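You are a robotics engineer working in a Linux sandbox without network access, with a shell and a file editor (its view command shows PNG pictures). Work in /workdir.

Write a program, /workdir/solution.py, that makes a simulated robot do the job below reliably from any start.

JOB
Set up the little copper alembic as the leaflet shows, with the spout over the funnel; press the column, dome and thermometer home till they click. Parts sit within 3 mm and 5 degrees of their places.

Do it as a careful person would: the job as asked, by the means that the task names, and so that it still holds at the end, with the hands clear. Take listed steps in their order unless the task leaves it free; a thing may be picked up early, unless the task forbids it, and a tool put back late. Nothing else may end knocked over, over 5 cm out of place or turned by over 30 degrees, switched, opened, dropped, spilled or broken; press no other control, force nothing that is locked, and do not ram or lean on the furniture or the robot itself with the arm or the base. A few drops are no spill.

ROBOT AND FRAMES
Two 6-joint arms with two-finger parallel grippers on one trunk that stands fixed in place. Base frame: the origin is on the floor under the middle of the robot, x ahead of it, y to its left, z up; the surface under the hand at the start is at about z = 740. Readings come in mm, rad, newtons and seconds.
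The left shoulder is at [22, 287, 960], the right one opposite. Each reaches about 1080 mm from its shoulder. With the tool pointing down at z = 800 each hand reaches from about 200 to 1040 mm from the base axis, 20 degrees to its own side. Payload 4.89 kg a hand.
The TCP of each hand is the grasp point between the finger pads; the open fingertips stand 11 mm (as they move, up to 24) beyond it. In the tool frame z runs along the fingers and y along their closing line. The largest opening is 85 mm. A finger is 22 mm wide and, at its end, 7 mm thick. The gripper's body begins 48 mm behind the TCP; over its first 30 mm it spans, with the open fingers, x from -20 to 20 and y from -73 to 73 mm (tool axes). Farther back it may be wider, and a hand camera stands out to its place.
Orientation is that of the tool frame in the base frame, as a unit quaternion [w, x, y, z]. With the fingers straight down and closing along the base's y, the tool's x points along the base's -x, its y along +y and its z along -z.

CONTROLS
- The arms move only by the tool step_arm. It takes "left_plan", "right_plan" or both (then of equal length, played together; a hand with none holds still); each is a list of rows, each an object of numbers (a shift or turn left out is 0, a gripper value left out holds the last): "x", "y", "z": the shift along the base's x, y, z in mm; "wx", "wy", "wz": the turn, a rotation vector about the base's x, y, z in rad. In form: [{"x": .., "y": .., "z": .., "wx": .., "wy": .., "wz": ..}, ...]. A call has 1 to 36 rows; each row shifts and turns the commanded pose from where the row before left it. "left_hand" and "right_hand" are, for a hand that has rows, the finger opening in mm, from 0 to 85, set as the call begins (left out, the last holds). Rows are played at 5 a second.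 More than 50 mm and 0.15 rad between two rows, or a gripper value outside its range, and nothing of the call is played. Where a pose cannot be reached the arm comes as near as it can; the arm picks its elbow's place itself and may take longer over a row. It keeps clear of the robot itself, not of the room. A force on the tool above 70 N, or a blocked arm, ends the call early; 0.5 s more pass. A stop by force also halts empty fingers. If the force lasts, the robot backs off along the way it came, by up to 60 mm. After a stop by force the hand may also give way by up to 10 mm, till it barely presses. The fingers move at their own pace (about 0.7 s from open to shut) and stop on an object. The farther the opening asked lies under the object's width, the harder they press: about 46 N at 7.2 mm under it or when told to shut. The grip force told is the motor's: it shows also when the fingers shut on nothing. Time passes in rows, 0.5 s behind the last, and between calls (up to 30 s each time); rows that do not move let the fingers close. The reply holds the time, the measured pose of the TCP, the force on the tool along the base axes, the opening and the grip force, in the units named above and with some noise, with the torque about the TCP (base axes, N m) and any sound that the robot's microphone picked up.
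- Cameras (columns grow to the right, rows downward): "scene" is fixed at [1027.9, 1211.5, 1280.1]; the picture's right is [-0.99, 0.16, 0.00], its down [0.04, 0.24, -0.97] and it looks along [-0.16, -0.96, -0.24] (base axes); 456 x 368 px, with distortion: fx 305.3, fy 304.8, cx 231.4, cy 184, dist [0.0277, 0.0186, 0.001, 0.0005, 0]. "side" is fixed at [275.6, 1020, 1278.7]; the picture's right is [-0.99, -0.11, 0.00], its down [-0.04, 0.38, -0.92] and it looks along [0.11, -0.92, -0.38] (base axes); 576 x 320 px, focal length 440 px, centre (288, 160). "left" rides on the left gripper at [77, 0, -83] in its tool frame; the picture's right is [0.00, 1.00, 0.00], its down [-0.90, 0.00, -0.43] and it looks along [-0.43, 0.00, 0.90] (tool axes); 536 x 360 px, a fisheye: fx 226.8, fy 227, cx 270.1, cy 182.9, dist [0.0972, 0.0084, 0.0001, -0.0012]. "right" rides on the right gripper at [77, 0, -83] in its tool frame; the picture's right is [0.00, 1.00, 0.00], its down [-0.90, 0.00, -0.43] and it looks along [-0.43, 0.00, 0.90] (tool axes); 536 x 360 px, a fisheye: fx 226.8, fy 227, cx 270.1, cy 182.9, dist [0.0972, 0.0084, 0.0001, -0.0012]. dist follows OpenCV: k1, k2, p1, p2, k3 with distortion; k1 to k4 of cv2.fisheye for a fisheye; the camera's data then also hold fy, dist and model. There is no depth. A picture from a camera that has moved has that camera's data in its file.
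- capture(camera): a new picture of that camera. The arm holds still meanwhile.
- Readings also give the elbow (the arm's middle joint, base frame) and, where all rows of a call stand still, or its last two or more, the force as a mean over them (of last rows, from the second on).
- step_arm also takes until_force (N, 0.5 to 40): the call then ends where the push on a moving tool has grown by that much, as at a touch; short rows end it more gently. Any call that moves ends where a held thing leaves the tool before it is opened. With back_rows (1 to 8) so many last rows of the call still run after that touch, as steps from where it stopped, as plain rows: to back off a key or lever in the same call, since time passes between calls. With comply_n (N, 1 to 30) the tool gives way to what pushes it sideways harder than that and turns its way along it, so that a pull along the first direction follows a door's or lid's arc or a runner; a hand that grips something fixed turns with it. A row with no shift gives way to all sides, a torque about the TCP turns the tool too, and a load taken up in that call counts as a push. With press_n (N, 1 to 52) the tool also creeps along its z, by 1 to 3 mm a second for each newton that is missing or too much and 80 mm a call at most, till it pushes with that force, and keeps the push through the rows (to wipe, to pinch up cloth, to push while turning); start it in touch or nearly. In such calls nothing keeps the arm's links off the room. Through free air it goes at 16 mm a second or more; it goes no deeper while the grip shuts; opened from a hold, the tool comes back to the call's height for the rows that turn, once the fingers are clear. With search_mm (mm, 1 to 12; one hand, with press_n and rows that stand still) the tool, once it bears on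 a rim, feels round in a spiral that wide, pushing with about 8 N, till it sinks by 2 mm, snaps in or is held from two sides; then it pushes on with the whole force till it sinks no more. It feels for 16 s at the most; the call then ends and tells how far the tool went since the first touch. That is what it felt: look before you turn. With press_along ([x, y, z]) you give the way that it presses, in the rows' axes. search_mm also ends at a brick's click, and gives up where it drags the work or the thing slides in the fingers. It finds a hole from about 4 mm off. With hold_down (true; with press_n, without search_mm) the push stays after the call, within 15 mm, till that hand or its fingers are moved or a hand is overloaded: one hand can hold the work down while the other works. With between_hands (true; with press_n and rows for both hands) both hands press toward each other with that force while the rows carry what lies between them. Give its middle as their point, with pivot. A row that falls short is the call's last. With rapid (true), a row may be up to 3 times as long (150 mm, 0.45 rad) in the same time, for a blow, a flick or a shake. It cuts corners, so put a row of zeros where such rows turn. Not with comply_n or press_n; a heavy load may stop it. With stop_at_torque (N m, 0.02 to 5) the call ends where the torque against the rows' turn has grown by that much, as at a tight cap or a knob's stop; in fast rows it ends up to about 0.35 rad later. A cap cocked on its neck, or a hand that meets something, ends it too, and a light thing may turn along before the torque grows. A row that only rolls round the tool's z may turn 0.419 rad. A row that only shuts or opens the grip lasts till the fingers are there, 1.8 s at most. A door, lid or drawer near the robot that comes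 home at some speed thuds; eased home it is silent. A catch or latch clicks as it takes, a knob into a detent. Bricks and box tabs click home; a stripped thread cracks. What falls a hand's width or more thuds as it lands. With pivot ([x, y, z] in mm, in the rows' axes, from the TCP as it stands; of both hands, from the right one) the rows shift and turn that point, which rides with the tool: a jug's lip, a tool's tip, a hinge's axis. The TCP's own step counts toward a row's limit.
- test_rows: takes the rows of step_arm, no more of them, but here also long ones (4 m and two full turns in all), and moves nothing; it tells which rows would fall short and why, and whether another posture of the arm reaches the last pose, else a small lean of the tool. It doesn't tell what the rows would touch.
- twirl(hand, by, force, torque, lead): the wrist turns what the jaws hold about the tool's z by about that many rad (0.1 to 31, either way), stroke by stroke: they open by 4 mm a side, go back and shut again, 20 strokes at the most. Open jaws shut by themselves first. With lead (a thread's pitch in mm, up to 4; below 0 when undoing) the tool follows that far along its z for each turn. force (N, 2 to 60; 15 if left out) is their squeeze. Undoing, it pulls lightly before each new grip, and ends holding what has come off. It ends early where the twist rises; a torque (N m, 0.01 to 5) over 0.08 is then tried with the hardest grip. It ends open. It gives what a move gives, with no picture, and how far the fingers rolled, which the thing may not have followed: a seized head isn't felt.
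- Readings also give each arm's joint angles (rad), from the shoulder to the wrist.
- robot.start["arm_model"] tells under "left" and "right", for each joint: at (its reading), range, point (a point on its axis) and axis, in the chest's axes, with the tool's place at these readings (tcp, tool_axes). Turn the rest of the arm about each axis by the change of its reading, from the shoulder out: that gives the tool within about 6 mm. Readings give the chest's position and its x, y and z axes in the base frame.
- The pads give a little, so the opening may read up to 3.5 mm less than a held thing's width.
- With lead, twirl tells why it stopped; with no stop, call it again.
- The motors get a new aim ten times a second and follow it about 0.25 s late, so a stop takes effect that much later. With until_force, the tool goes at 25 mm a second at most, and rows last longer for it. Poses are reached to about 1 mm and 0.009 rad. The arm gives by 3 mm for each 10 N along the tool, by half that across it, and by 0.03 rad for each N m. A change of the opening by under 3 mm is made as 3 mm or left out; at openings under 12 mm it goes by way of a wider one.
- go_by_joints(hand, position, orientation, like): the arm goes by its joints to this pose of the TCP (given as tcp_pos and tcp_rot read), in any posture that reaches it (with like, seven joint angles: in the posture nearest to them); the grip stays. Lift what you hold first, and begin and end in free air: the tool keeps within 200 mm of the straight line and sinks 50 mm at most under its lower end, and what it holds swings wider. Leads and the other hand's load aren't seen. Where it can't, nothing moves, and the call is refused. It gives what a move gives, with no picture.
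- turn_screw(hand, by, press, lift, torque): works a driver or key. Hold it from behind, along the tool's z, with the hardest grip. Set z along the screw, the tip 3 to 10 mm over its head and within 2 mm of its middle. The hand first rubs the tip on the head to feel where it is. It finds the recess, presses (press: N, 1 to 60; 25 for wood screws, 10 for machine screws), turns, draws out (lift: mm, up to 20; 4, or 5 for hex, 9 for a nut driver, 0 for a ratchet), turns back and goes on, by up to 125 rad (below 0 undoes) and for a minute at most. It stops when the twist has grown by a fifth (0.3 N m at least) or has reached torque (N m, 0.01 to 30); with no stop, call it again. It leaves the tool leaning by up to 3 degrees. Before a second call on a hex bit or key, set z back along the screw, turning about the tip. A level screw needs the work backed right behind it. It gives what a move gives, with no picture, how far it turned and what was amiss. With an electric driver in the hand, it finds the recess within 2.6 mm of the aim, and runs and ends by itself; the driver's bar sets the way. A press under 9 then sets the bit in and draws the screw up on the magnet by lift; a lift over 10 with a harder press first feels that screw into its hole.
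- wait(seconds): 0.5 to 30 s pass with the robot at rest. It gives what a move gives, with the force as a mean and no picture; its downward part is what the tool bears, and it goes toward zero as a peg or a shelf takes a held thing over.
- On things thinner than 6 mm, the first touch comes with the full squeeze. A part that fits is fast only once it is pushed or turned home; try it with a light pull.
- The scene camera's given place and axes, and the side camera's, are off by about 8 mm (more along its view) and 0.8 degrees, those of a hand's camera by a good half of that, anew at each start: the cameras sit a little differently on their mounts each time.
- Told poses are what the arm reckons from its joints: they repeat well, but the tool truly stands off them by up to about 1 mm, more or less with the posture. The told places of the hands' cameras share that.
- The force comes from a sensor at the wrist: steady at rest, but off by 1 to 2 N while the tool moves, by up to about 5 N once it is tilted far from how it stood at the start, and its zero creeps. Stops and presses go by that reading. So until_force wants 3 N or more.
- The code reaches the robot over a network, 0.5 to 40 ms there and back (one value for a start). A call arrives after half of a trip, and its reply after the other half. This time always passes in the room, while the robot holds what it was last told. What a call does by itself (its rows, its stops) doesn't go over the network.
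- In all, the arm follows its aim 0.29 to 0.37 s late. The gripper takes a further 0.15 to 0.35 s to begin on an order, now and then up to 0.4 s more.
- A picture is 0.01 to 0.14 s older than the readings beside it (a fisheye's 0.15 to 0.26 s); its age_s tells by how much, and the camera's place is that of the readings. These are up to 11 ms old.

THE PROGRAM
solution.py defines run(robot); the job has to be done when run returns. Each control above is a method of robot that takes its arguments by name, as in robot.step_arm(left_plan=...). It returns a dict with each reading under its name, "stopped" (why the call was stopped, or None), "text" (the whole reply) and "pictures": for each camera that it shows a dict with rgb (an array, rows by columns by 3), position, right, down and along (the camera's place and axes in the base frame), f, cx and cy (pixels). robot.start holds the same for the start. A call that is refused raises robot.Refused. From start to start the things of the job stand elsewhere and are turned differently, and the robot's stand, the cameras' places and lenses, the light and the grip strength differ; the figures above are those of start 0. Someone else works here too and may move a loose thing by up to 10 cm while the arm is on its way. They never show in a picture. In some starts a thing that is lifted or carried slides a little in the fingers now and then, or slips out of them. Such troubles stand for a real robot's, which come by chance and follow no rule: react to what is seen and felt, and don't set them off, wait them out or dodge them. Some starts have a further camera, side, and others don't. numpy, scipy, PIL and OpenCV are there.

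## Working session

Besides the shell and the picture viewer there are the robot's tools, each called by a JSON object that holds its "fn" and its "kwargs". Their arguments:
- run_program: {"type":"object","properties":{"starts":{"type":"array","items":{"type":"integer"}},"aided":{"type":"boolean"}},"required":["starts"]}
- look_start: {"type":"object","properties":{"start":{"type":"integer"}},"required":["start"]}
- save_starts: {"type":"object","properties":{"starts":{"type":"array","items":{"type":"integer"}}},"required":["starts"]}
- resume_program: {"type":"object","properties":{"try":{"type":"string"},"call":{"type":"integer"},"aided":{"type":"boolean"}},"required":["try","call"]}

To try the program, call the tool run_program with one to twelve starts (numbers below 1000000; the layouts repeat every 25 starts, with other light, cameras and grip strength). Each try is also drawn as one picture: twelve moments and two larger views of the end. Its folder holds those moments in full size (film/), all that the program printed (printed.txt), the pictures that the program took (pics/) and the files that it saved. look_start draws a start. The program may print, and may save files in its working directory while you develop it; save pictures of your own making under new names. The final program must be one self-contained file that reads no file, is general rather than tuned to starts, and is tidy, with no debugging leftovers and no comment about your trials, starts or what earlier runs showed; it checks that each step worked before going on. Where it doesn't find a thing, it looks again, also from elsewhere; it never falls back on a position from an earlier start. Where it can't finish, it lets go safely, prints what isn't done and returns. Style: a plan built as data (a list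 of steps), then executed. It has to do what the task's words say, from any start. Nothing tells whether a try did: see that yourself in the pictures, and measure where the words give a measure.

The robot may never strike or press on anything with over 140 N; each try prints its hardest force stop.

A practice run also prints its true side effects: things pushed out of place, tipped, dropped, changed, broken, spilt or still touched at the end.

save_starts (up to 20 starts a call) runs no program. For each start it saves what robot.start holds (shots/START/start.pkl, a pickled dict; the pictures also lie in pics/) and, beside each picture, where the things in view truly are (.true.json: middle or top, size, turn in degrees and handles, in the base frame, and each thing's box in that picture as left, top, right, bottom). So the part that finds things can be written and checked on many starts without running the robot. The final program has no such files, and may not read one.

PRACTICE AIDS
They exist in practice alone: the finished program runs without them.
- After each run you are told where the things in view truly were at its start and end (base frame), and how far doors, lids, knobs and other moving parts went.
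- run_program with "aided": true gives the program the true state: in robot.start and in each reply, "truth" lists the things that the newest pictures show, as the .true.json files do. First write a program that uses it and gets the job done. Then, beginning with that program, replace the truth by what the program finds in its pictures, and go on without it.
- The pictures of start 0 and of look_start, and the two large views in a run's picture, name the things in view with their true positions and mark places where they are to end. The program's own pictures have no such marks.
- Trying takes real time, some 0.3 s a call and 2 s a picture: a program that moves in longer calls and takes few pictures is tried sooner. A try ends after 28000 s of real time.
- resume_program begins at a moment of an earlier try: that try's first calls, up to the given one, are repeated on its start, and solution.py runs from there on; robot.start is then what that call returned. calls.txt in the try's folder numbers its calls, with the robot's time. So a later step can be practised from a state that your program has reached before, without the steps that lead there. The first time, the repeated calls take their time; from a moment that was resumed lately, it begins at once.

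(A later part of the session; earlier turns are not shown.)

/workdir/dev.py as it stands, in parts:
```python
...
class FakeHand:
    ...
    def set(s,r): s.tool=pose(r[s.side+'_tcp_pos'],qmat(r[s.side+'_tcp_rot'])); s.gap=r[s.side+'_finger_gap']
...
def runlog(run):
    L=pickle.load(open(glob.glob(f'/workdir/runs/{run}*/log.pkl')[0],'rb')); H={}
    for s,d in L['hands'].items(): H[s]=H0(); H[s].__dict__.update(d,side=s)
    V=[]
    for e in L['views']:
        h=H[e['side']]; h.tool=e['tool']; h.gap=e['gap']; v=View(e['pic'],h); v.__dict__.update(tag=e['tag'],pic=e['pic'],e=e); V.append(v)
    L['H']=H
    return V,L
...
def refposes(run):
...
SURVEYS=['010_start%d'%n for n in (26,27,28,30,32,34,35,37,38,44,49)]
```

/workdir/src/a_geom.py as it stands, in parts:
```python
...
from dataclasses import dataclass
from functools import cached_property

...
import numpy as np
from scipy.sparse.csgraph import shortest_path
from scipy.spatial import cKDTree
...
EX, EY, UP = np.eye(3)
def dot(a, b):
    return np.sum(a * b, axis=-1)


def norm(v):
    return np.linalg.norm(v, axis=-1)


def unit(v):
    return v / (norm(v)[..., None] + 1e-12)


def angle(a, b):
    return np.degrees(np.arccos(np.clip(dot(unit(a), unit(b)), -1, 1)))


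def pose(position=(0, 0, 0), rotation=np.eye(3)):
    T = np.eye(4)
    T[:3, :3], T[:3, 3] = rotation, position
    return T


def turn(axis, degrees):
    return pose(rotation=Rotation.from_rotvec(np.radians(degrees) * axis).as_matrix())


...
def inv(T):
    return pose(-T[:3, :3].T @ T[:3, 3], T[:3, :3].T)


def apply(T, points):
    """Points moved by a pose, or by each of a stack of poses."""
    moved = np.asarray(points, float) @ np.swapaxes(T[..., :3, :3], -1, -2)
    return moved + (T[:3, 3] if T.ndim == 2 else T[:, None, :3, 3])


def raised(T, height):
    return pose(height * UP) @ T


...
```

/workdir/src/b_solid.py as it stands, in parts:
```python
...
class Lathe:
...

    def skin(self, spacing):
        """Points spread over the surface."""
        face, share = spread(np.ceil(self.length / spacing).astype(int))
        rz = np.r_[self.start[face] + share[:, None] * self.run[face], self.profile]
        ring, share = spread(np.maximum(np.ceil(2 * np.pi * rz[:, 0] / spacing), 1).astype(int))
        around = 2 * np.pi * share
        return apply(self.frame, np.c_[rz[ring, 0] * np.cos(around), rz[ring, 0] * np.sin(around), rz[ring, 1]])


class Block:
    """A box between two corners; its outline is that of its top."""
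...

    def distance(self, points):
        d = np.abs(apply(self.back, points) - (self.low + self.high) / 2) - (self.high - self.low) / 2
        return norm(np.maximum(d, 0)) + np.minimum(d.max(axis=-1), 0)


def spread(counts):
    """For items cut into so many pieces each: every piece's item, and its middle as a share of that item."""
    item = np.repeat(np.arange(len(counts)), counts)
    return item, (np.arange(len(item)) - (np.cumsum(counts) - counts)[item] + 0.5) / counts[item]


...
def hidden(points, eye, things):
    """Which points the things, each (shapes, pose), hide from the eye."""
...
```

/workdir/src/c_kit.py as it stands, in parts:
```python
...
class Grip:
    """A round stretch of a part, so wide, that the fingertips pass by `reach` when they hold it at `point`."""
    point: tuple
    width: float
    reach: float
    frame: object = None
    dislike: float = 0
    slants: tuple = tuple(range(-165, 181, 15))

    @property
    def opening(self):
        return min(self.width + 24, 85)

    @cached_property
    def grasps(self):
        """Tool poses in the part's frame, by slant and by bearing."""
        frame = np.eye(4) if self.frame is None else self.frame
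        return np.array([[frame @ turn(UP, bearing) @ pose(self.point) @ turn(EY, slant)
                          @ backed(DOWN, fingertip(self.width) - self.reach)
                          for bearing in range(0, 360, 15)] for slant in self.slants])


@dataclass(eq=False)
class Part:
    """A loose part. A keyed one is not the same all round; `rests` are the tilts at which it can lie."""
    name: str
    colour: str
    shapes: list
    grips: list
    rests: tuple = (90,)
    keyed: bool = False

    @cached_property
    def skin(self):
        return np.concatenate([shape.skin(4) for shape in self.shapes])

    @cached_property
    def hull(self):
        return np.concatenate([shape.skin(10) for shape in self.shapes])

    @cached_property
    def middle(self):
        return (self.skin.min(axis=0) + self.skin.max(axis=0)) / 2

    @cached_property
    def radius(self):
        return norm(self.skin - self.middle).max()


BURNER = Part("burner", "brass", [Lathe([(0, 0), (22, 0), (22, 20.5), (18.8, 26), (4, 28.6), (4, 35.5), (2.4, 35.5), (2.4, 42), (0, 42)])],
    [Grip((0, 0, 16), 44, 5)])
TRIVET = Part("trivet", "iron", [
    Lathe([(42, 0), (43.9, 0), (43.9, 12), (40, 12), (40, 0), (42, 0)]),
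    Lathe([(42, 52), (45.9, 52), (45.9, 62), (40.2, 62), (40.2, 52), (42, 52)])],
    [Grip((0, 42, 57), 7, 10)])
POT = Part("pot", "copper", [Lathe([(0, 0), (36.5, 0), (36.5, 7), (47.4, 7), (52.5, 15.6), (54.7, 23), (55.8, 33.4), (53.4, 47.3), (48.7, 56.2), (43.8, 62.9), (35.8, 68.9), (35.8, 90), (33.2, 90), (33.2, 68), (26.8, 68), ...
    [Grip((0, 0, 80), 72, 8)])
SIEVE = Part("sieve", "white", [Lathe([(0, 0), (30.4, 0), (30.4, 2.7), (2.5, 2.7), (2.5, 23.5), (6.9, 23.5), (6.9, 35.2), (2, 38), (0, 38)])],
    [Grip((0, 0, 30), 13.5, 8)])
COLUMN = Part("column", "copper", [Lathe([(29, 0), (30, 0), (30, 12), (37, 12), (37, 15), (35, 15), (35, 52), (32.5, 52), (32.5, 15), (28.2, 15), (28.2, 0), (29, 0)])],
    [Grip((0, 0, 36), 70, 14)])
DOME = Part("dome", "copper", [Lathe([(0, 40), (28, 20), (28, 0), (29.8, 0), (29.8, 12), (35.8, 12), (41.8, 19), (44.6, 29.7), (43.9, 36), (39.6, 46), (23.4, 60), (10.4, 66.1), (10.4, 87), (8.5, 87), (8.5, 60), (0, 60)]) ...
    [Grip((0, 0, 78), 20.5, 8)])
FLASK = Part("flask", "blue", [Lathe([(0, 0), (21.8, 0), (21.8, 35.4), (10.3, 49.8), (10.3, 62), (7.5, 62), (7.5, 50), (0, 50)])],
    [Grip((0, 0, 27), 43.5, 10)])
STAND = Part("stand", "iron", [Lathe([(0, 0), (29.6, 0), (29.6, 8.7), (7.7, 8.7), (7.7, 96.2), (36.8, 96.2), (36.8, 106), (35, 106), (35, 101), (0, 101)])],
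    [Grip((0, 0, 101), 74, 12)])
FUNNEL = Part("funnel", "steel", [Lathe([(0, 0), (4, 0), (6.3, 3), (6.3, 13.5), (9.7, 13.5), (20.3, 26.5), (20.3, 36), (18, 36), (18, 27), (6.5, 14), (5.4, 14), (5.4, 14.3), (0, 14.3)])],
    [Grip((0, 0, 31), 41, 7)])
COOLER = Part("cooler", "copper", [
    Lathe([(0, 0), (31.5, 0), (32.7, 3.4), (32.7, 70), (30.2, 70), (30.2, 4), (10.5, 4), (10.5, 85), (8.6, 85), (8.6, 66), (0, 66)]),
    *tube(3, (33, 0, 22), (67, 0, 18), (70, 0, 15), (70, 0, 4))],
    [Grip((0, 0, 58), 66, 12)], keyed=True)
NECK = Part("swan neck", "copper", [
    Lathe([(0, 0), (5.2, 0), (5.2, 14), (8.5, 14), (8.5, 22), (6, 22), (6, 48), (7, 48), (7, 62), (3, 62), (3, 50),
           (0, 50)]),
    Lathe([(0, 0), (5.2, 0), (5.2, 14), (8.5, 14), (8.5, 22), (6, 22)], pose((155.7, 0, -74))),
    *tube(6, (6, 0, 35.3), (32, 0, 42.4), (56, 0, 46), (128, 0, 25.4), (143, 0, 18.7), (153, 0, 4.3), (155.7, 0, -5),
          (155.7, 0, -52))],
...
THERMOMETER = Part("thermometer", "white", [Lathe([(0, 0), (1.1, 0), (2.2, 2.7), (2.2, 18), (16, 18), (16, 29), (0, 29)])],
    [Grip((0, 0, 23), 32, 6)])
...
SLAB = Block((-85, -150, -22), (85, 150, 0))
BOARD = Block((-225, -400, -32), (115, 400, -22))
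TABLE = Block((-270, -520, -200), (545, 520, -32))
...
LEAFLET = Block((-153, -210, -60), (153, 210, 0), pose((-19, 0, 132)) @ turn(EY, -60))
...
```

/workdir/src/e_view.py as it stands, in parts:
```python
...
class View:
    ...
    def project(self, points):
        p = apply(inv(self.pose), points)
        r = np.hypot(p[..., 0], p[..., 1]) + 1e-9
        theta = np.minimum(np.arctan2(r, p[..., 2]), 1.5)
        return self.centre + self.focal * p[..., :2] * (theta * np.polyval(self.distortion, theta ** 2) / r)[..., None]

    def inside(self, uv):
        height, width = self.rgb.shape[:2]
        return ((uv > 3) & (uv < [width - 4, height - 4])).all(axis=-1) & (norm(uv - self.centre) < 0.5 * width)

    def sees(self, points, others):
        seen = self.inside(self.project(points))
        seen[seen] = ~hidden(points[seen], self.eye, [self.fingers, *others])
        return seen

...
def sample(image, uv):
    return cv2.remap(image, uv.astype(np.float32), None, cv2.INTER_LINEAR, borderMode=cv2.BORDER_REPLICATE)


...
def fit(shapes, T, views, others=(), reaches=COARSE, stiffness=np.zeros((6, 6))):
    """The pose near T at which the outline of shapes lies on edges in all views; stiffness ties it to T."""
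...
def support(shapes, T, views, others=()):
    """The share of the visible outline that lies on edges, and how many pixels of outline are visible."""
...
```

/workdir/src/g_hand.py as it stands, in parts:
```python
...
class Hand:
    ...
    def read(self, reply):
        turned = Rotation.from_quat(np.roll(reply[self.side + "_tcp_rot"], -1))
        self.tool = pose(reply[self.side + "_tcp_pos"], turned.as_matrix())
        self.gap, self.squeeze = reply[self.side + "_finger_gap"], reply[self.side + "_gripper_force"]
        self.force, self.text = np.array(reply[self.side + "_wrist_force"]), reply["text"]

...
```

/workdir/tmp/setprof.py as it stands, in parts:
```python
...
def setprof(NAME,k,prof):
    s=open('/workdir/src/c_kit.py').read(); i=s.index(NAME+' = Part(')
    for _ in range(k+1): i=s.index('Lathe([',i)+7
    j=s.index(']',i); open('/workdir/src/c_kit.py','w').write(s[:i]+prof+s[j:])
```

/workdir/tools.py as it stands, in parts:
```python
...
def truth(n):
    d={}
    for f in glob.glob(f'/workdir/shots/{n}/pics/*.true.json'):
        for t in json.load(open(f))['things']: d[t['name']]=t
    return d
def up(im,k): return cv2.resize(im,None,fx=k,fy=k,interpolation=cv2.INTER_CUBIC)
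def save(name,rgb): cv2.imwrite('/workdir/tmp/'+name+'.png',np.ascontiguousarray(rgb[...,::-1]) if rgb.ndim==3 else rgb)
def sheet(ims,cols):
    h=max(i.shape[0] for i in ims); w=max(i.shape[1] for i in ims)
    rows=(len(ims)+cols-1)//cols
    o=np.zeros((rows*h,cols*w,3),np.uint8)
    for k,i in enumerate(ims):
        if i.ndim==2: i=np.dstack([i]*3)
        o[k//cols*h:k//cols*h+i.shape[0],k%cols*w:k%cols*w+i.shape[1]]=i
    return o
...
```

```bash
cd /workdir && python - <<'E'
s=open('src/b_solid.py').read()
s=s.replace('''    def distance(self, points):''','''    def skin(self, spacing):
        """Points spread through the box."""
        axes = [np.linspace(a, b, int((b - a) / spacing) + 2) for a, b in zip(self.low, self.high)]
        return apply(self.frame, grid(*axes))

    def distance(self, points):''')
s=s.replace('''def spread(counts):''','''def grid(*axes):
    return np.stack(np.meshgrid(*axes, indexing="ij"), axis=-1).reshape(-1, len(axes)).astype(float)


def spread(counts):''')
s=s.rstrip()+'\n'
open('src/b_solid.py','w').write(s)
E
cat > src/f_find.py <<'E'


# ---------------------------------------------------------------- searching in pictures

# Mean and spread of log(red / green), log(green / blue) and log(green), each against the board's.
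COLOURS = {"copper": [(0.7, 1.05, -0.7), (0.3, 0.55, 0.7)], "brass": [(0.33, 1.4, -0.2), (0.15, 0.55, 0.45)],
           "iron": [(0.27, 0.35, -1.65), (0.25, 0.35, 0.5)], "blue": [(-0.3, -0.65, -1.0), (0.45, 0.3, 0.6)],
           "white": [(0.06, 0.02, 0.35), (0.06, 0.08, 0.4)], "steel": [(0.11, 0.12, -0.4), (0.11, 0.2, 0.6)],
           "paper": [(0.08, 0.05, 0.3), (0.07, 0.08, 0.4)]}
SIGHT_LINES = unit(np.array([[np.cos(2.4 * k) * np.sqrt(1 - z * z), np.sin(2.4 * k) * np.sqrt(1 - z * z), z]
                             for k, z in enumerate(np.linspace(-0.997, 0.997, 300))]))


def floor_height(points):
    """The height of the slab, the board or the table under points in the slab's frame."""
    under = [((points[..., :2] > b.low[:2]) & (points[..., :2] < b.high[:2])).all(axis=-1) for b in (SLAB, BOARD)]
    return np.select(under, [SLAB.high[2], BOARD.high[2]], TABLE.high[2])


@cache
def sketches(part):
    """For each of the sight lines: points of the part's outline, their tangents, and points of its face."""
    result, shapes = [], part.shapes[:part.body]
    skin = np.concatenate([shape.skin(part.radius / 5) for shape in shapes])
    for eye in part.middle + 300 * SIGHT_LINES:
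        points, tangents, weight = (np.concatenate(a) for a in zip(*(s.outline(eye, part.radius / 9) for s in shapes)))
        covered = hidden(np.r_[points, skin], eye, [(shapes, np.eye(4))])
        total, face = np.cumsum(weight * ~covered[:len(points)]), skin[~covered[len(points):]]
        some = np.searchsorted(total, total[-1] * np.arange(0.5, 48) / 48)
        result.append((points[some], tangents[some], face[np.linspace(0, len(face) - 1, 16).astype(int)]))
    return [np.array(a) for a in zip(*result)]


@cache
def attitudes(part):
    """The ways in which a part may stand or lie, as poses over the point of the floor under its middle."""
    if part.body is None and part.keyed:
        turns = [(heading, 0, 0) for heading in range(0, 360, 10)] + list(
            itertools.product(range(0, 360, 10), (80, 90, 100), (-100, -90, -80, 80, 90, 100)))
    else:
        turns = [(heading, tilt, 0) for tilt in range(0, 181, 12)
                 for heading in np.linspace(0, 360, 1 + int(27 * np.sin(np.radians(tilt))), endpoint=False)]
    poses = [turn(UP, heading) @ turn(EY, tilt) @ turn(UP, roll) @ pose(-part.middle) for heading, tilt, roll in turns]
    return np.array([raised(T, -apply(T, part.hull)[:, 2].min()) for T in poses])


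class Clues:
    """What one picture offers to a search: edges by direction, colours, and what is not yet explained."""

    def __init__(self, view, slab):
        self.view, light = view, np.log(view.rgb + 8)
        board = apply(slab, grid(range(-215, -95, 20), range(-390, 391, 20), [-22]))
        board = board[view.sees(board, [])]
        grey = np.median(sample(light, view.project(board)[None])[0], axis=0) if len(board) > 30 else 4.75
        self.tint = (light - grey) @ np.array([[1, 0, 0], [-1, 1, 1], [0, -1, 0]], np.float32)
        dx, dy = (cv2.Sobel(view.rgb, -1, *order) / (4 * view.rgb.mean(axis=2, keepdims=True) + 160)
                  for order in ((1, 0), (0, 1)))
        power, twice = dot(dx, dx) + dot(dy, dy), np.arctan2(2 * dot(dx, dy), dot(dx, dx) - dot(dy, dy))
        self.edge = power / (power + 0.2 ** 2)
        self.edges = [self.edge * np.maximum(np.cos(twice - k * np.pi / 4), 0) ** 2 for k in range(8)]
        self.open = view.inside(grid(*map(range, power.shape))[:, ::-1]).reshape(power.shape).astype(np.float32)
        self.explain(*view.fingers)

    def explain(self, shapes, T):
        for shape in shapes:
            outline = cv2.convexHull(self.view.project(apply(T, shape.skin(12))).round().astype(np.int32))
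            cv2.fillConvexPoly(self.open, outline, 0)
            cv2.polylines(self.open, [outline], True, 0, 3)

    def colour(self, name):
        mean, width = np.array(COLOURS[name], np.float32)
        return np.exp(-0.5 * np.sum(((self.tint - mean) / width) ** 2, axis=2))

    def at(self, image, points):
        """An image's values where points fall, and whether they are in open view."""
        uv = self.view.project(points).reshape(-1, points.shape[-2], 2)
        return sample(image, uv).reshape(points.shape[:-1]), sample(self.open, uv).reshape(points.shape[:-1])

    def stack(self, colour, stride):
        """The eight edge maps and the colour map, forgiving a miss by about the stride, with a wide border."""
        maps = [cv2.dilate(edge * self.open, np.ones((stride | 1,) * 2)) for edge in self.edges]
        maps = [cv2.blur(m, (stride | 1,) * 2) - 0.6 * cv2.blur(m, (6 * stride + 5,) * 2) + 0.3 for m in maps]
        maps.append(cv2.blur(self.colour(colour) * self.open, (stride | 1,) * 2))
        return np.pad(np.clip(190 * np.array(maps), 0, 255).astype(np.uint8), ((0, 0), *[(12 * stride,) * 2] * 2))


def likely_spots(part, clues, slab, count):
    """Places on the floor over which the pictures agree on something of the part's size and colour."""
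    spots = grid(range(-280, 400, 8), range(-520, 521, 8), [0])
    spots[:, 2] = floor_height(spots)
    spots, total, seen = apply(slab, spots), 0, 0
    for clue in clues:
        size = part.radius * clue.view.focal[0] / 800
        colour, edge = (cv2.GaussianBlur(m * clue.open, (0, 0), size) for m in (clue.colour(part.colour), clue.edge))
        points = spots + np.array([0.55, 1])[:, None, None] * part.middle[2] * UP
        value, visible = clue.at(np.log(colour * edge + 2e-3) + 6.2, points)
        visible = visible * np.minimum(350 / norm(points - clue.view.eye), 1) ** 3
        total, seen = total + value * visible, seen + visible
    merit, best = (total / (seen + 0.3)).max(axis=0), []
    for _ in range(count):
        best.append(spots[merit.argmax()])
        merit[norm(spots - best[-1]) < max(22, 0.5 * part.radius)] = -1
    return best


def match_sketches(part, clues, slab, spot, stacks):
    """How well the part's sketches match near a spot, and the pose in which they match best, for a few tilts."""
    step, poses = max(2.4, 0.075 * part.radius), attitudes(part)
    places = spot + grid(step * np.arange(-7, 8), step * np.arange(-7, 8), [-10, -5, 0, 5])
    middle, total, seen = spot + part.middle[2] * UP, 0, 0
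    for clue in nearest(clues, middle, 7):
        view = clue.view
        stride = max(1, round(step * view.focal[0] / norm(middle - view.eye)))
        if (clue, stride) not in stacks:
            stacks[clue, stride] = sliding_window_view(clue.stack(part.colour, stride), (24 * stride + 1,) * 2, (1, 2))
        sight = ((view.eye - middle) @ poses[:, :3, :3] @ SIGHT_LINES.T).argmax(axis=1)
        points, tangents, face = (a[sight] for a in sketches(part))
        uv = view.project(spot + apply(poses, np.concatenate([points, face], axis=1)))
        run = view.project(spot + apply(poses, points + 0.1 * tangents)) - uv[:, :48]
        channel = np.full(uv.shape[:2], 8)
        channel[:, :48] = np.round(np.arctan2(-run[..., 0], run[..., 1]) * 8 / np.pi) % 8
        u, v = np.clip(uv.round(), 0, np.subtract(view.rgb.shape[1::-1], 1)).astype(int).T
        response = stacks[clue, stride][..., ::stride, ::stride][channel.T, v, u].sum(axis=0, dtype=np.uint16)
        shift = (view.project(places + middle - spot) - view.project(middle)) / stride
        across, down = np.clip(shift.round() + 12, 0, 24).astype(int).T
        visible = clue.at(clue.open, places + middle - spot)[0]
        total, seen = total + (response[:, down, across] / np.float32(64 * 190) - 0.3) * visible, seen + visible
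    if np.isscalar(seen):
        return []
    score, band = total / (seen + 0.7), np.digitize(angle(poses[:, :3, 2], UP), [30, 65, 115, 150])
    found = []
    for members in (np.flatnonzero(band == k) for k in set(band)):
        k, place = np.unravel_index(score[members].argmax(), (len(members), len(places)))
        found.append((score[members[k], place], pose(places[place]) @ poses[members[k]]))
    return found


def nearest(clues, point, count):
    open_view = [clue for clue in clues if clue.at(clue.open, point[None])[0] > 0.5]
    return sorted(open_view, key=lambda clue: norm(point - clue.view.eye))[:count]


def search(part, clues, slab, others, hints=()):
    """The best pose for a part anywhere on the table, and how sure it is."""
    stacks = {}
    guesses = [guess for spot in likely_spots(part, clues, slab, 14)
               for guess in match_sketches(part, clues, slab, spot, stacks)]
    guesses = [T for _, T in sorted(guesses, key=lambda guess: -guess[0])[:7]]
    rated = []
    for T in [*hints, *guesses]:
        near = nearest(clues, apply(T, part.middle), 6)
        views = [clue.view for clue in near]
        T = fit(part.shapes[:part.body], T, views, others, (3, 2.4, 2, 1.4, 1, 0.7))
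        rated.append((likeness(part, T, near, others), T))
    return rated


def likeness(part, T, clues, others):
    """How well edges and colours bear out that a part is at a pose."""
    share, _ = support(part.shapes[:part.body], T, [clue.view for clue in clues], others)
    total = seen = 0
    for clue in clues:
        value, visible = clue.at(clue.colour(part.colour), apply(T, part.hull))
        total, seen = total + value @ visible, seen + visible.sum()
    return share, total / (seen + 5)
E
python - <<'E'
s=open('/workdir/src/a_geom.py').read()
s=s.replace("import cached_property","import cache, cached_property").replace("from scipy.sparse","from numpy.lib.stride_tricks import sliding_window_view\nfrom scipy.sparse")
open('/workdir/src/a_geom.py','w').write(s)
s=open('/workdir/src/c_kit.py').read()
s=s.replace("    rests: tuple = (90,)\n    keyed: bool = False\n","    keyed: bool = False\n    body: int = None\n")
s=s.replace("A keyed one is not the same all round; `rests` are the tilts at which it can lie.","A keyed one is not the same all round, though its first `body` shapes may be.")
s=s.replace("[Grip((0, 0, 58), 66, 12)], keyed=True)","[Grip((0, 0, 58), 66, 12)], keyed=True, body=1)")
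open('/workdir/src/c_kit.py','w').write(s)
E
cat > tmp/s1.py <<'E'
exec(open('/workdir/dev.py').read())
ORDER=[POT,DOME,COOLER,COLUMN,TRIVET,STAND,FLASK,BURNER,NECK,SIEVE,THERMOMETER,FUNNEL]
for run in ['010_start'+a for a in sys.argv[1:]] or SURVEYS:
    V,L=runlog(run); P=refposes(run); slab=L['slab']; t0=time.time()
    C=[Clues(v,slab) for v in V]; others=[]; print(run,round(time.time()-t0,1))
    for part in ORDER:
        t0=time.time(); R=P[part.name]; m=apply(R,part.middle)
        sp=likely_spots(part,C,slab,14); d=norm((np.array(sp)-m)[:,:2]); t1=time.time()
        out=search(part,C,slab,others)
        print(' ',part.name[:6].ljust(6),'spot',d.argmin(),round(d.min()),f't {t1-t0:.1f} {time.time()-t1:.1f}',' '.join(('*' if norm(apply(T,part.middle)-m)<4 and angle(T[:3,2],R[:3,2])<9 else '+' if norm(apply(T,part.middle)-m)<25 else '-')+f'{q[0]*100:.0f}/{q[1]*100:.0f}' for q,T in out),flush=True)
        others.append((part.shapes,R))
        for c in C: c.explain(part.shapes,R)
E
python tmp/s1.py 30 49
```

```text
010_start30 0.9
  pot    spot 4 13 t 0.4 3.4 *62/42 *62/42 *59/42 +34/39 *49/42 +33/40 +32/41
  dome   spot 0 8 t 0.3 3.0 *67/42 *66/42 *66/42 *66/42 +47/44 +35/41 +42/45
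  cooler spot 0 16 t 0.4 2.6 -62/44 +63/43 -62/44 +65/43 +63/43 -57/44 -60/43
  column spot 1 9 t 0.3 3.1 *64/39 *63/38 *64/37 *61/39 *64/39 +37/41 +40/37
  trivet spot 10 11 t 0.3 3.3 *64/30 +48/32 *64/30 +49/31 *64/30 +49/31 -35/35
  stand  spot 9 16 t 0.3 3.0 *64/34 +34/23 -32/41 -31/46 -33/36 -28/46 -29/44
  flask  spot 0 7 t 0.3 2.2 *72/35 *72/35 *72/35 *72/35 *72/35 +41/28 +35/27
  burner spot 10 330 t 0.2 2.0 -51/39 -50/35 -51/38 -46/38 -47/38 -48/39 -47/39
  swan n spot 7 86 t 0.5 5.4 +30/27 -47/21 -36/14 -48/24 -46/23 -48/24 -26/17
  sieve  spot 8 8 t 0.3 3.0 *70/38 *70/38 -35/67 -34/66 -38/59 -34/64 +40/33
  thermo spot 5 14 t 0.3 2.7 *60/40 -44/55 +49/37 -43/59 -46/55 -41/58 -34/66
  funnel spot 0 11 t 0.2 3.0 *63/37 *63/37 *63/37 -42/35 -43/35 -51/41 *58/37
010_start49 0.9
  pot    spot 5 9 t 0.3 2.4 *54/53 *54/53 *54/53 *48/52 *57/54 +26/50 +37/52
  dome   spot 0 14 t 0.3 2.6 *63/52 *64/52 *64/52 *64/52 +33/50 +42/51 +34/49
  cooler spot 0 10 t 0.4 2.5 +63/47 +63/47 -67/47 -68/47 +62/47 +45/43 -44/37
  column spot 2 9 t 0.3 2.7 *59/47 *59/47 *59/47 *59/47 +41/47 *59/47 +40/45
  trivet spot 10 22 t 0.3 3.1 *63/30 +47/31 *63/30 +47/31 *63/30 +46/30 -37/32
  stand  spot 0 6 t 0.4 2.3 *60/47 *60/47 *58/46 *60/47 *57/47 +38/37 +34/42
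  flask  spot 0 8 t 0.3 2.8 *67/30 *67/30 *67/30 *65/29 *65/29 *60/29 +42/28
  burner spot 7 13 t 0.3 2.1 +51/47 *64/43 +60/45 +51/47 +52/46 +60/45 +51/47
  swan n spot 13 84 t 0.5 7.1 -36/26 -36/29 -37/28 -38/32 -34/27 -48/33 -46/33
  sieve  spot 1 2 t 0.4 4.0 *50/36 *50/33 +40/50 -36/36 -40/35 -40/47 -38/49
  thermo spot 0 6 t 0.3 4.0 *66/41 +51/43 -52/23 +47/44 +46/45 -52/22 +47/43
  funnel spot 0 3 t 0.3 3.6 *58/50 *56/50 -44/44 -43/44 +46/50 +44/49 +49/50
```

```bash
cd /workdir && python - <<'E'
s=open('/workdir/src/c_kit.py').read()
a=s.index("    @cached_property\n    def middle"); b=s.index("BURNER = ")
s=s[:a]+'''    @cached_property
    def middle(self):
        points = np.concatenate([shape.skin(4) for shape in self.shapes[:self.body]])
        return (points.min(axis=0) + points.max(axis=0)) / 2

    @cached_property
    def radius(self):
        return max(norm(shape.skin(4) - self.middle).max() for shape in self.shapes[:self.body])

    @cached_property
    def height(self):
        return np.ptp(self.skin[:, 2])


'''+s[b:]
open('/workdir/src/c_kit.py','w').write(s)
s=open('/workdir/src/f_find.py').read()
s=s.replace("np.array([0.55, 1])[:, None, None] * part.middle[2] * UP","np.array([0.25, 0.5])[:, None, None] * part.height * UP")
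s=s.replace("spot + part.middle[2] * UP","spot + 0.4 * part.height * UP")
s=s.replace("    merit, best = (total / (seen + 0.3)).max(axis=0), []\n","    merit, best = (total / (seen + 0.3)).max(axis=0), []\n    global MAP; MAP=merit.copy(),seen[0]\n")
open('/workdir/src/f_find.py','w').write(s)
E
cat > tmp/s2.py <<'E'
exec(open('/workdir/dev.py').read())
ORDER=[POT,DOME,COOLER,COLUMN,TRIVET,STAND,FLASK,BURNER,NECK,SIEVE,THERMOMETER,FUNNEL]
run='010_start'+sys.argv[1]
V,L=runlog(run); P=refposes(run); slab=L['slab']
C=[Clues(v,slab) for v in V]; ims=[]
for part in ORDER:
    R=P[part.name]; m=apply(inv(slab)@R,part.middle)
    sp=likely_spots(part,C,slab,14); M=MAP[0].reshape(85,131)
    im=cv2.applyColorMap(np.clip(M/6*255,0,255).astype(np.uint8),cv2.COLORMAP_JET)[...,::-1]; im=up(np.ascontiguousarray(im),2.5)
    cv2.circle(im,(int((m[1]+520)/8*2.5),int((m[0]+280)/8*2.5)),12,(255,255,255),1); im=im[::-1,::-1].copy(); cv2.putText(im,part.name,(3,12),0,.45,(255,255,255)); ims.append(im)
    for c in C: c.explain(part.shapes,R)
save('a',sheet(ims,4))
E
rm -f tmp/a.png; python tmp/s2.py 30
```

```text
(no output)
```

View /workdir/tmp/a.png

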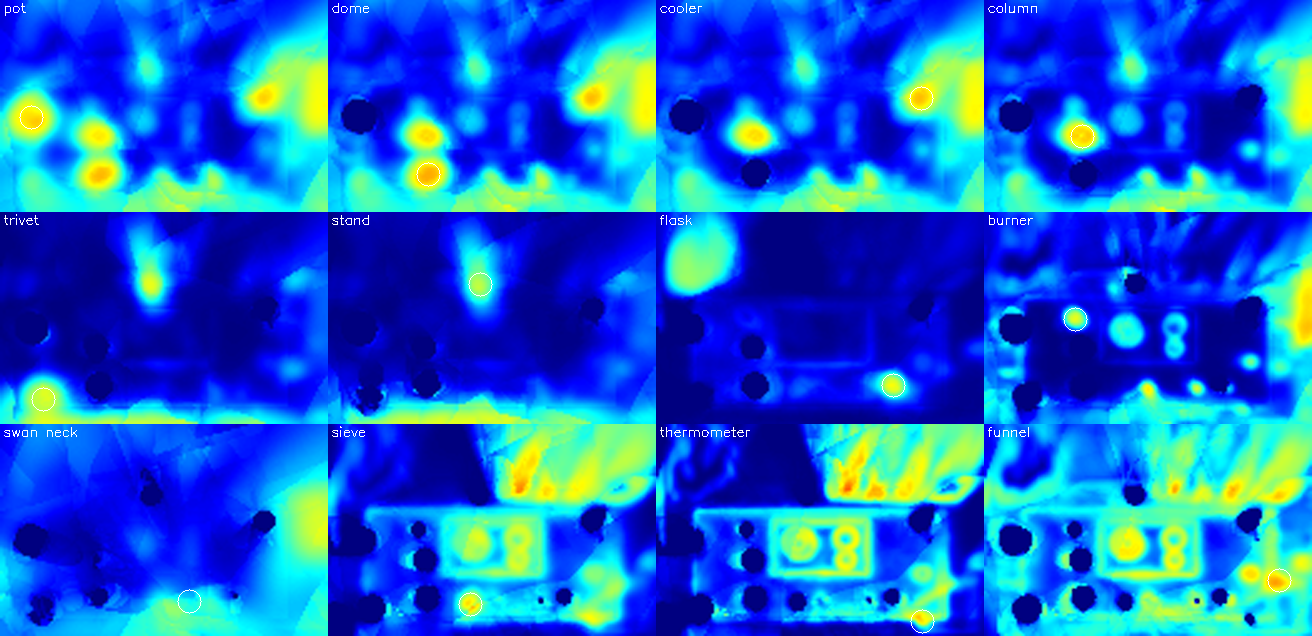

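```bash
cd /workdir && python - <<'E'
s=open('/workdir/src/f_find.py').read()
a=s.index("def likely_spots"); b=s.index("def match_sketches")
s=s[:a]+'''def find_leaflet(clues, slab):
    """The pose at which the leaflet's border has paper on its inner side and none on its outer side."""
    (x0, y0, _), (x1, y1, _) = LEAFLET.low, LEAFLET.high
    inner, outer = (apply(LEAFLET.frame, Block((x0 - m, y0 - m, 0), (x1 + m, y1 + m, 0)).outline(None, 40 + m / 9)[0])
                    for m in (-9, 9))
    papers, best = [cv2.blur(clue.colour("paper"), (5, 5)) for clue in clues], np.array([300, -120, 0])
    for ranges in [(range(-120, 121, 15), range(-240, 241, 15), range(-25, 26, 5)), [range(-9, 10, 3)] * 2 + [(-2, 0, 2)]]:
        trials = best + grid(*ranges)
        poses = np.array([slab @ pose((x, y, TABLE.high[2])) @ turn(UP, heading) for x, y, heading in trials])
        score = 0
        for sign, border in ((1, inner), (-1, outer)):
            values, visible = np.array([c.at(paper, apply(poses, border)) for c, paper in zip(clues, papers)]).swapaxes(0, 1)
            score = score + sign * np.mean((values * visible).sum(axis=0) / (visible.sum(axis=0) + 0.3), axis=1)
        best = trials[score.argmax()]
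    return poses[score.argmax()], score.max()


def likely_spots(part, clues, slab, count):
    """Places on the floor over which the pictures agree on something of the part's size and colour."""
    xs, ys, size = range(-288, 400, 8), range(-528, 529, 8), min(part.radius, 30 if part.keyed else 60)
    spots = grid(xs, ys, [0])
    spots[:, 2] = floor_height(spots)
    points, total, seen = apply(slab, spots) + np.array([0.1, 0.3, 0.55, 0.8])[:, None, None] * part.height * UP, 0, 0
    for clue in clues:
        colour, edge = (cv2.GaussianBlur(m * clue.open, (0, 0), size / 3.5) for m in (clue.colour(part.colour), clue.edge))
        value, visible = clue.at(np.log(colour * edge + 2e-3) + 6.2, points)
        visible = visible * np.minimum(350 / norm(points - clue.view.eye), 1) ** 3
        total, seen = total + value * visible, seen + visible
    merit = (total / (seen + 0.3)).max(axis=0).reshape(len(xs), len(ys))
    merit, best = (merit - 0.6 * cv2.GaussianBlur(merit, (0, 0), size / 5)).ravel(), []
    merit[TABLE.distance(spots - 40 * UP) > 0] = -9
    global MAP; MAP=merit.copy(),seen[0]
    for _ in range(count):
        best.append(spots[merit.argmax()].copy())
        merit[norm(spots - best[-1]) < max(25, 0.8 * size)] = -9
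    return apply(slab, best)


'''+s[b:]
s=s.replace("likely_spots(part, clues, slab, 14)","likely_spots(part, clues, slab, 18)")
s=s.replace("    return share, total / (seen + 5)","""    points = apply(inv(slab) @ T, part.hull)
    return share, total / (seen + 5), (points[:, 2] - floor_height(points)).min()""").replace("likeness(part, T, near, others)","likeness(part, T, near, slab, others)").replace("def likeness(part, T, clues, others)","def likeness(part, T, clues, slab, others)")
open('/workdir/src/f_find.py','w').write(s)
E
cat > tmp/s3.py <<'E'
exec(open('/workdir/dev.py').read())
for run in SURVEYS:
    V,L=runlog(run); slab=L['slab']; C=[Clues(v,slab) for v in V]; t0=time.time()
    T,q=find_leaflet(C,slab); t=truth(int(run[9:])%25).get('alembic leaflet') or L['truth']['alembic leaflet']
    print(run,T[:2,3]-t['centre'][:2],round(np.degrees(np.arctan2(T[1,0],T[0,0]))-t['yaw']-90,1),round(q,2),round(time.time()-t0,1))
E
python tmp/s3.py
```

```text
010_start26 [ 0.04 -2.45] -1.0 0.28 1.5
010_start27 [ 1.83 -4.27] -1.0 0.24 1.4
010_start28 [ 1.15 -2.38] -1.0 0.28 1.4
010_start30 [-1.16 -0.37] 0.0 0.28 1.4
010_start32 [-1.41 -2.75] -1.9 0.31 1.4
010_start34 [-1.77  6.28] 1.1 0.22 1.4
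010_start35 [-0.86 -2.96] 1.0 0.22 1.4
010_start37 [ 0.06 -1.22] -0.1 0.31 1.3
010_start38 [-1.84  4.78] -0.9 0.14 1.2
010_start44 [-1.35 -2.03] -0.9 0.28 1.0
010_start49 [-0.97 -0.96] -0.0 0.36 1.0
```

```bash
cd /workdir && cat > tmp/s1.py <<'E'
exec(open('/workdir/dev.py').read())
ORDER=[POT,DOME,COLUMN,COOLER,TRIVET,STAND,FLASK,BURNER,NECK,SIEVE,THERMOMETER,FUNNEL]
for run in ['010_start'+a for a in sys.argv[1:]] or SURVEYS:
    V,L=runlog(run); P=refposes(run); slab=L['slab']; t0=time.time()
    C=[Clues(v,slab) for v in V]; LF=find_leaflet(C,slab)[0]; others=[([LEAFLET],LF)]; print(run,round(time.time()-t0,1))
    for c in C: c.explain([LEAFLET],LF)
    for part in ORDER:
        t0=time.time(); R=P[part.name]; m=apply(R,part.middle)
        sp=likely_spots(part,C,slab,18); d=norm((np.array(sp)-m)[:,:2]); t1=time.time()
        out=search(part,C,slab,others); lab=['*' if norm(apply(T,part.middle)-m)<4 and angle(T[:3,2],R[:3,2])<9 else '+' if norm(apply(T,part.middle)-m)<25 else '-' for q,T in out]
        s=''
        for l in '*+-':
            Q=[(q,k) for k,((q,T),a) in enumerate(zip(out,lab)) if a==l]
            s+=(lambda q,k:f' {l}{k}:{q[0]*100:.0f}/{q[1]*100:.0f}/{q[2]:.0f}'.ljust(16))(*max(Q)) if Q else ' '*16
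        print(' ',part.name[:6].ljust(6),f'spot {d.argmin():2d} {d.min():3.0f}',s,flush=True)
        others.append((part.shapes,R))
        for c in C: c.explain(part.shapes,R)
E
export OMP_NUM_THREADS=1 OPENBLAS_NUM_THREADS=1; (python tmp/s1.py 26 27 28 30 32 34 > tmp/o1.txt &  python tmp/s1.py 35 37 38 44 49 > tmp/o2.txt; wait); cat tmp/o1.txt tmp/o2.txt | grep -v 010_ | sort -s -k1,1
```

```text
  burner spot  0   2  *0:74/32/-0     +1:58/36/-12                   
  burner spot  1   6  *0:74/33/-0     +1:65/35/-20                   
  burner spot  1   7  *0:75/40/0      +4:64/42/-11                   
  burner spot  1   3  *0:72/25/-0     +5:58/27/-12                   
  burner spot  0  11  *1:73/42/0      +4:56/45/-12                   
  burner spot  1   1  *0:67/33/-1     +4:53/33/-10                   
  burner spot  0   6  *0:65/38/0      +5:56/41/-12                   
  burner spot  1   1  *0:73/40/-0     +1:62/42/-12                   
  burner spot  1  10  *0:75/35/0      +2:59/38/-12                   
  burner spot  2  13  *1:74/44/0      +2:61/46/-11                   
  burner spot  0  13  *5:64/43/0      +3:60/45/-2                    
  column spot  0  17  *0:69/48/-0     +3:49/47/-3                    
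  column spot  1  19  *1:71/45/-0     +2:49/39/-1                    
  column spot  2  19  *1:67/49/-0     +3:48/45/-1                    
  column spot  1  17  *0:64/39/-0     +4:43/39/-2     -5:32/39/-11   
  column spot  0  15  *0:67/49/-0     +4:47/44/-0     -6:38/47/-12   
  column spot  0  17  *1:67/43/0      +3:46/35/0                     
  column spot  1  18  *1:60/50/-0     +2:38/48/-2                    
  column spot  1  19  *1:65/42/-1     +4:46/36/-1                    
  column spot  1  18  *0:65/42/0      +2:41/37/-0                    
  column spot  1  17  *2:70/49/-0     +6:46/47/-2                    
  column spot  2  12  *1:59/47/-1     +2:41/47/-3     -6:38/47/6     
  cooler spot 17  25  *3:62/38/-2     +6:59/37/-12                   
  cooler spot 14  14  *1:61/40/-1     +5:66/38/-14                   
  cooler spot  5  17  *3:65/48/-1     +0:68/46/-16                   
  cooler spot  2  15  *3:62/47/-1     +1:65/45/-15                   
  cooler spot 15  10  *6:69/50/-7     +0:70/48/-16                   
  cooler spot  9  25  *1:61/41/-0     +0:49/39/-7                    
  cooler spot  4   8  *6:65/49/-2     +0:65/46/-11                   
  cooler spot 10  20  *2:68/46/-1     +1:66/44/-13                   
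  cooler spot 11  15  *4:63/39/-7     +0:61/37/-15                   
  cooler spot  5   9  *6:66/50/-2     +3:64/46/-10                   
  cooler spot  0  18  *5:63/48/-0     +1:68/47/-14                   
  dome   spot  1   7  *0:69/51/-0     +5:50/50/-8                    
  dome   spot  1   8  *0:69/47/-1     +5:38/45/-12                   
  dome   spot  0   1  *0:71/48/0      +1:54/50/-7                    
  dome   spot  2   8  *0:67/42/0      +3:42/45/-10                   
  dome   spot  1  20  *1:65/50/0      +5:50/52/-6     -6:35/45/-17   
  dome   spot  0  11  *1:72/45/0      +3:39/47/-11    -5:34/45/-18   
  dome   spot  2  11  *0:68/46/-0     +3:31/46/-11                   
  dome   spot  0   7  *0:71/47/0                      -4:44/40/-5    
  dome   spot  1  17  *0:67/37/1      +1:56/38/-4                    
  dome   spot  3  16  *0:69/52/1      +1:44/52/-9                    
  dome   spot  2  11  *0:64/52/-0     +5:36/53/-15                   
  flask  spot  0   2  *0:72/26/1      +5:52/25/-23                   
  flask  spot  0   7  *0:73/36/1      +6:46/33/-16    -3:34/24/-11   
  flask  spot  0   6  *1:73/39/0      +2:63/37/-25    -4:47/42/-25   
  flask  spot  0  10  *0:72/35/0      +6:40/31/-3                    
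  flask  spot  0   7  *0:71/30/0      +2:59/33/-24                   
  flask  spot  0   5  *0:70/43/0      +2:42/43/-7     -4:35/40/-11   
  flask  spot  0   6  *0:73/41/0      +6:37/36/-10                   
  flask  spot  0   8  *0:74/35/1      +3:44/32/-15                   
  flask  spot  0   5  *0:71/22/0      +5:50/26/-16    -6:46/28/-10   
  flask  spot  0   2  *0:74/26/1      +2:40/23/-6     -3:35/23/-9    
  flask  spot  0   3  *0:68/30/0      +5:42/28/-3                    
  funnel spot  0   7  *0:70/36/0      +5:53/36/6      -4:47/33/-10   
  funnel spot  0   5  *0:63/45/-0     +6:50/48/-1     -5:43/35/-10   
  funnel spot  0   9  *3:68/38/0      +5:50/41/4      -0:44/41/-5    
  funnel spot  0  11  *0:63/37/-1                     -1:43/35/-8    
  funnel spot  0   1  *0:61/44/-1     +6:47/45/2      -1:43/37/-9    
  funnel spot  1  11  *5:57/30/-1                     -0:44/73/-7    
  funnel spot  0   1  *0:54/37/0      +5:44/37/5      -3:44/50/-2    
  funnel spot  0   4  *0:68/50/-0     +4:51/52/5      -3:45/54/-6    
  funnel spot  0   8  *3:57/38/-1                     -2:46/35/-9    
  funnel spot 13   8  *2:64/28/0      +5:44/30/8      -6:48/33/5     
  funnel spot  0   9  *0:57/50/-1     +5:48/51/5      -2:45/44/-7    
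  pot    spot  0   4  *0:68/51/-0     +3:37/47/-19                   
  pot    spot  1  26  *1:66/43/1      +5:39/44/-21                   
  pot    spot  0  11  *0:69/48/0      +6:38/45/-11                   
  pot    spot  2  25  *0:56/42/-0     +4:36/40/-10                   
  pot    spot  6  30  *1:60/52/-0     +6:38/50/-23                   
  pot    spot  4  21  *0:67/48/1      +5:39/48/-23                   
  pot    spot  1  10  *0:64/47/0      +3:31/44/-11    -6:49/31/4     
  pot    spot  3  25  *0:66/48/-1     +6:35/46/-18    -5:45/38/-10   
  pot    spot  0  18  *0:66/46/0      +4:34/42/-10                   
  pot    spot  0  22  *0:71/51/0      +3:37/51/-21                   
  pot    spot  1  24  *0:51/53/-1     +2:30/50/-20                   
  sieve  spot  0   8  *0:70/32/0                      -4:42/28/-8    
  sieve  spot  0   4  *0:73/31/-0     +4:41/30/-13                   
  sieve  spot  0   3  *3:74/35/0      +6:45/33/-11                   
  sieve  spot  1  16  *2:70/38/0      +3:40/33/-12    -6:51/22/-3    
  sieve  spot  0   6  *0:72/50/0      +3:57/48/-4     -4:53/39/-3    
  sieve  spot  0   9  *3:71/47/1      +4:41/43/-10                   
  sieve  spot  0  13  *2:69/35/1                      -6:47/24/-27   
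  sieve  spot  0   3  *0:74/48/0      +4:46/49/-5     -1:42/35/-6    
  sieve  spot  0   6  *2:65/43/0      +5:42/41/-11    -4:48/34/-5    
  sieve  spot  0   5  *0:74/35/0      +6:56/33/-6                    
  sieve  spot  1   7  *3:61/45/0      +1:46/50/-10    -5:30/54/-14   
  stand  spot  0   6  *0:67/55/0      +3:42/53/-7     -4:29/31/-10   
  stand  spot  0   5  *2:65/56/0      +1:41/43/-0     -5:29/38/3     
  stand  spot  0   3  *0:66/54/0      +3:40/38/-0     -6:39/13/2     
  stand  spot  0  10  *0:64/34/-0     +3:33/24/-6                    
  stand  spot  0   9  *1:68/41/0      +2:37/27/-6     -4:30/39/3     
  stand  spot  0  22  *1:62/46/0      +4:37/32/-4                    
  stand  spot  0  22  *2:62/46/-0     +1:41/34/2      -6:25/24/6     
  stand  spot  1  23  *2:66/50/0      +5:51/50/-2     -6:30/29/-5    
  stand  spot  0   6  *0:66/34/0      +1:43/25/-2     -3:52/8/-9     
  stand  spot  0  11  *2:63/41/0      +3:39/27/-0                    
  stand  spot  0  12  *0:60/46/0      +3:40/39/-5     -6:40/31/6     
  swan n spot  3   9  *3:61/44/2      +1:36/32/-10    -6:37/11/-11   
  swan n spot  3   8                  +0:35/32/2      -6:34/17/-13   
  swan n spot  4   9  *0:61/46/2      +1:38/45/-3     -5:55/28/-1    
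  swan n spot  5   9  *0:54/41/5      +1:37/38/-1     -4:43/23/6     
  swan n spot  4  15  *4:51/40/1      +6:44/35/-1     -3:54/22/-8    
  swan n spot  4   7  *0:46/38/2      +5:46/38/1      -6:29/21/0     
  swan n spot  3   8  *0:59/40/2      +4:36/37/1      -6:54/27/-1    
  swan n spot 13   7                  +0:41/38/1      -3:46/19/-2    
  swan n spot  9  11  *5:45/27/3      +4:36/21/-0     -3:59/20/3     
  swan n spot  2   8  *2:58/42/3      +0:42/41/-2     -5:32/28/2     
  swan n spot  4   7  *1:51/44/5      +6:46/46/1      -3:39/32/-7    
  thermo spot  8   6  *0:62/26/1      +3:46/24/8      -1:51/14/7     
  thermo spot  2  13  *2:55/53/1      +4:45/41/-10    -3:44/7/-12    
  thermo spot  2  15  *0:71/42/-0     +5:55/42/2                     
  thermo spot  0  11  *3:61/41/0      +2:52/40/1                     
  thermo spot  0   4  *0:66/42/-0     +1:51/45/4      -4:34/49/-13   
  thermo spot 10  10  *0:60/40/-0     +1:39/43/5      -2:51/10/6     
  thermo spot  0  13                  +5:51/32/7      -0:61/18/6     
  thermo spot  0   4  *6:70/32/-0     +5:61/31/5      -4:53/12/7     
  thermo spot  2  13  *3:58/26/0                      -2:33/37/-5    
  thermo spot  1   5  *0:60/36/0      +1:55/36/4      -6:59/16/12    
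  thermo spot  0   6  *0:66/41/0      +2:51/43/4      -3:53/24/6     
  trivet spot  4  15  *2:66/32/-1     +3:55/31/-0                    
  trivet spot  3  28  *0:67/30/-0     +1:52/30/0                     
  trivet spot  2  24  *0:67/34/0      +3:52/33/1                     
  trivet spot  1  26  *0:64/29/0      +1:50/31/1                     
  trivet spot  6  24  *1:68/26/0      +3:56/26/0                     
  trivet spot  4  29  *2:68/31/0      +3:47/32/1                     
  trivet spot  3  20  *2:59/36/-0     +3:48/36/0                     
  trivet spot  1  28  *2:66/34/-0     +3:50/33/-0                    
  trivet spot  2  21  *2:64/43/0      +4:47/41/1                     
  trivet spot  3  23  *3:69/39/-1     +1:52/39/-1                    
  trivet spot  1  27  *2:63/30/0      +4:48/31/1                     
```

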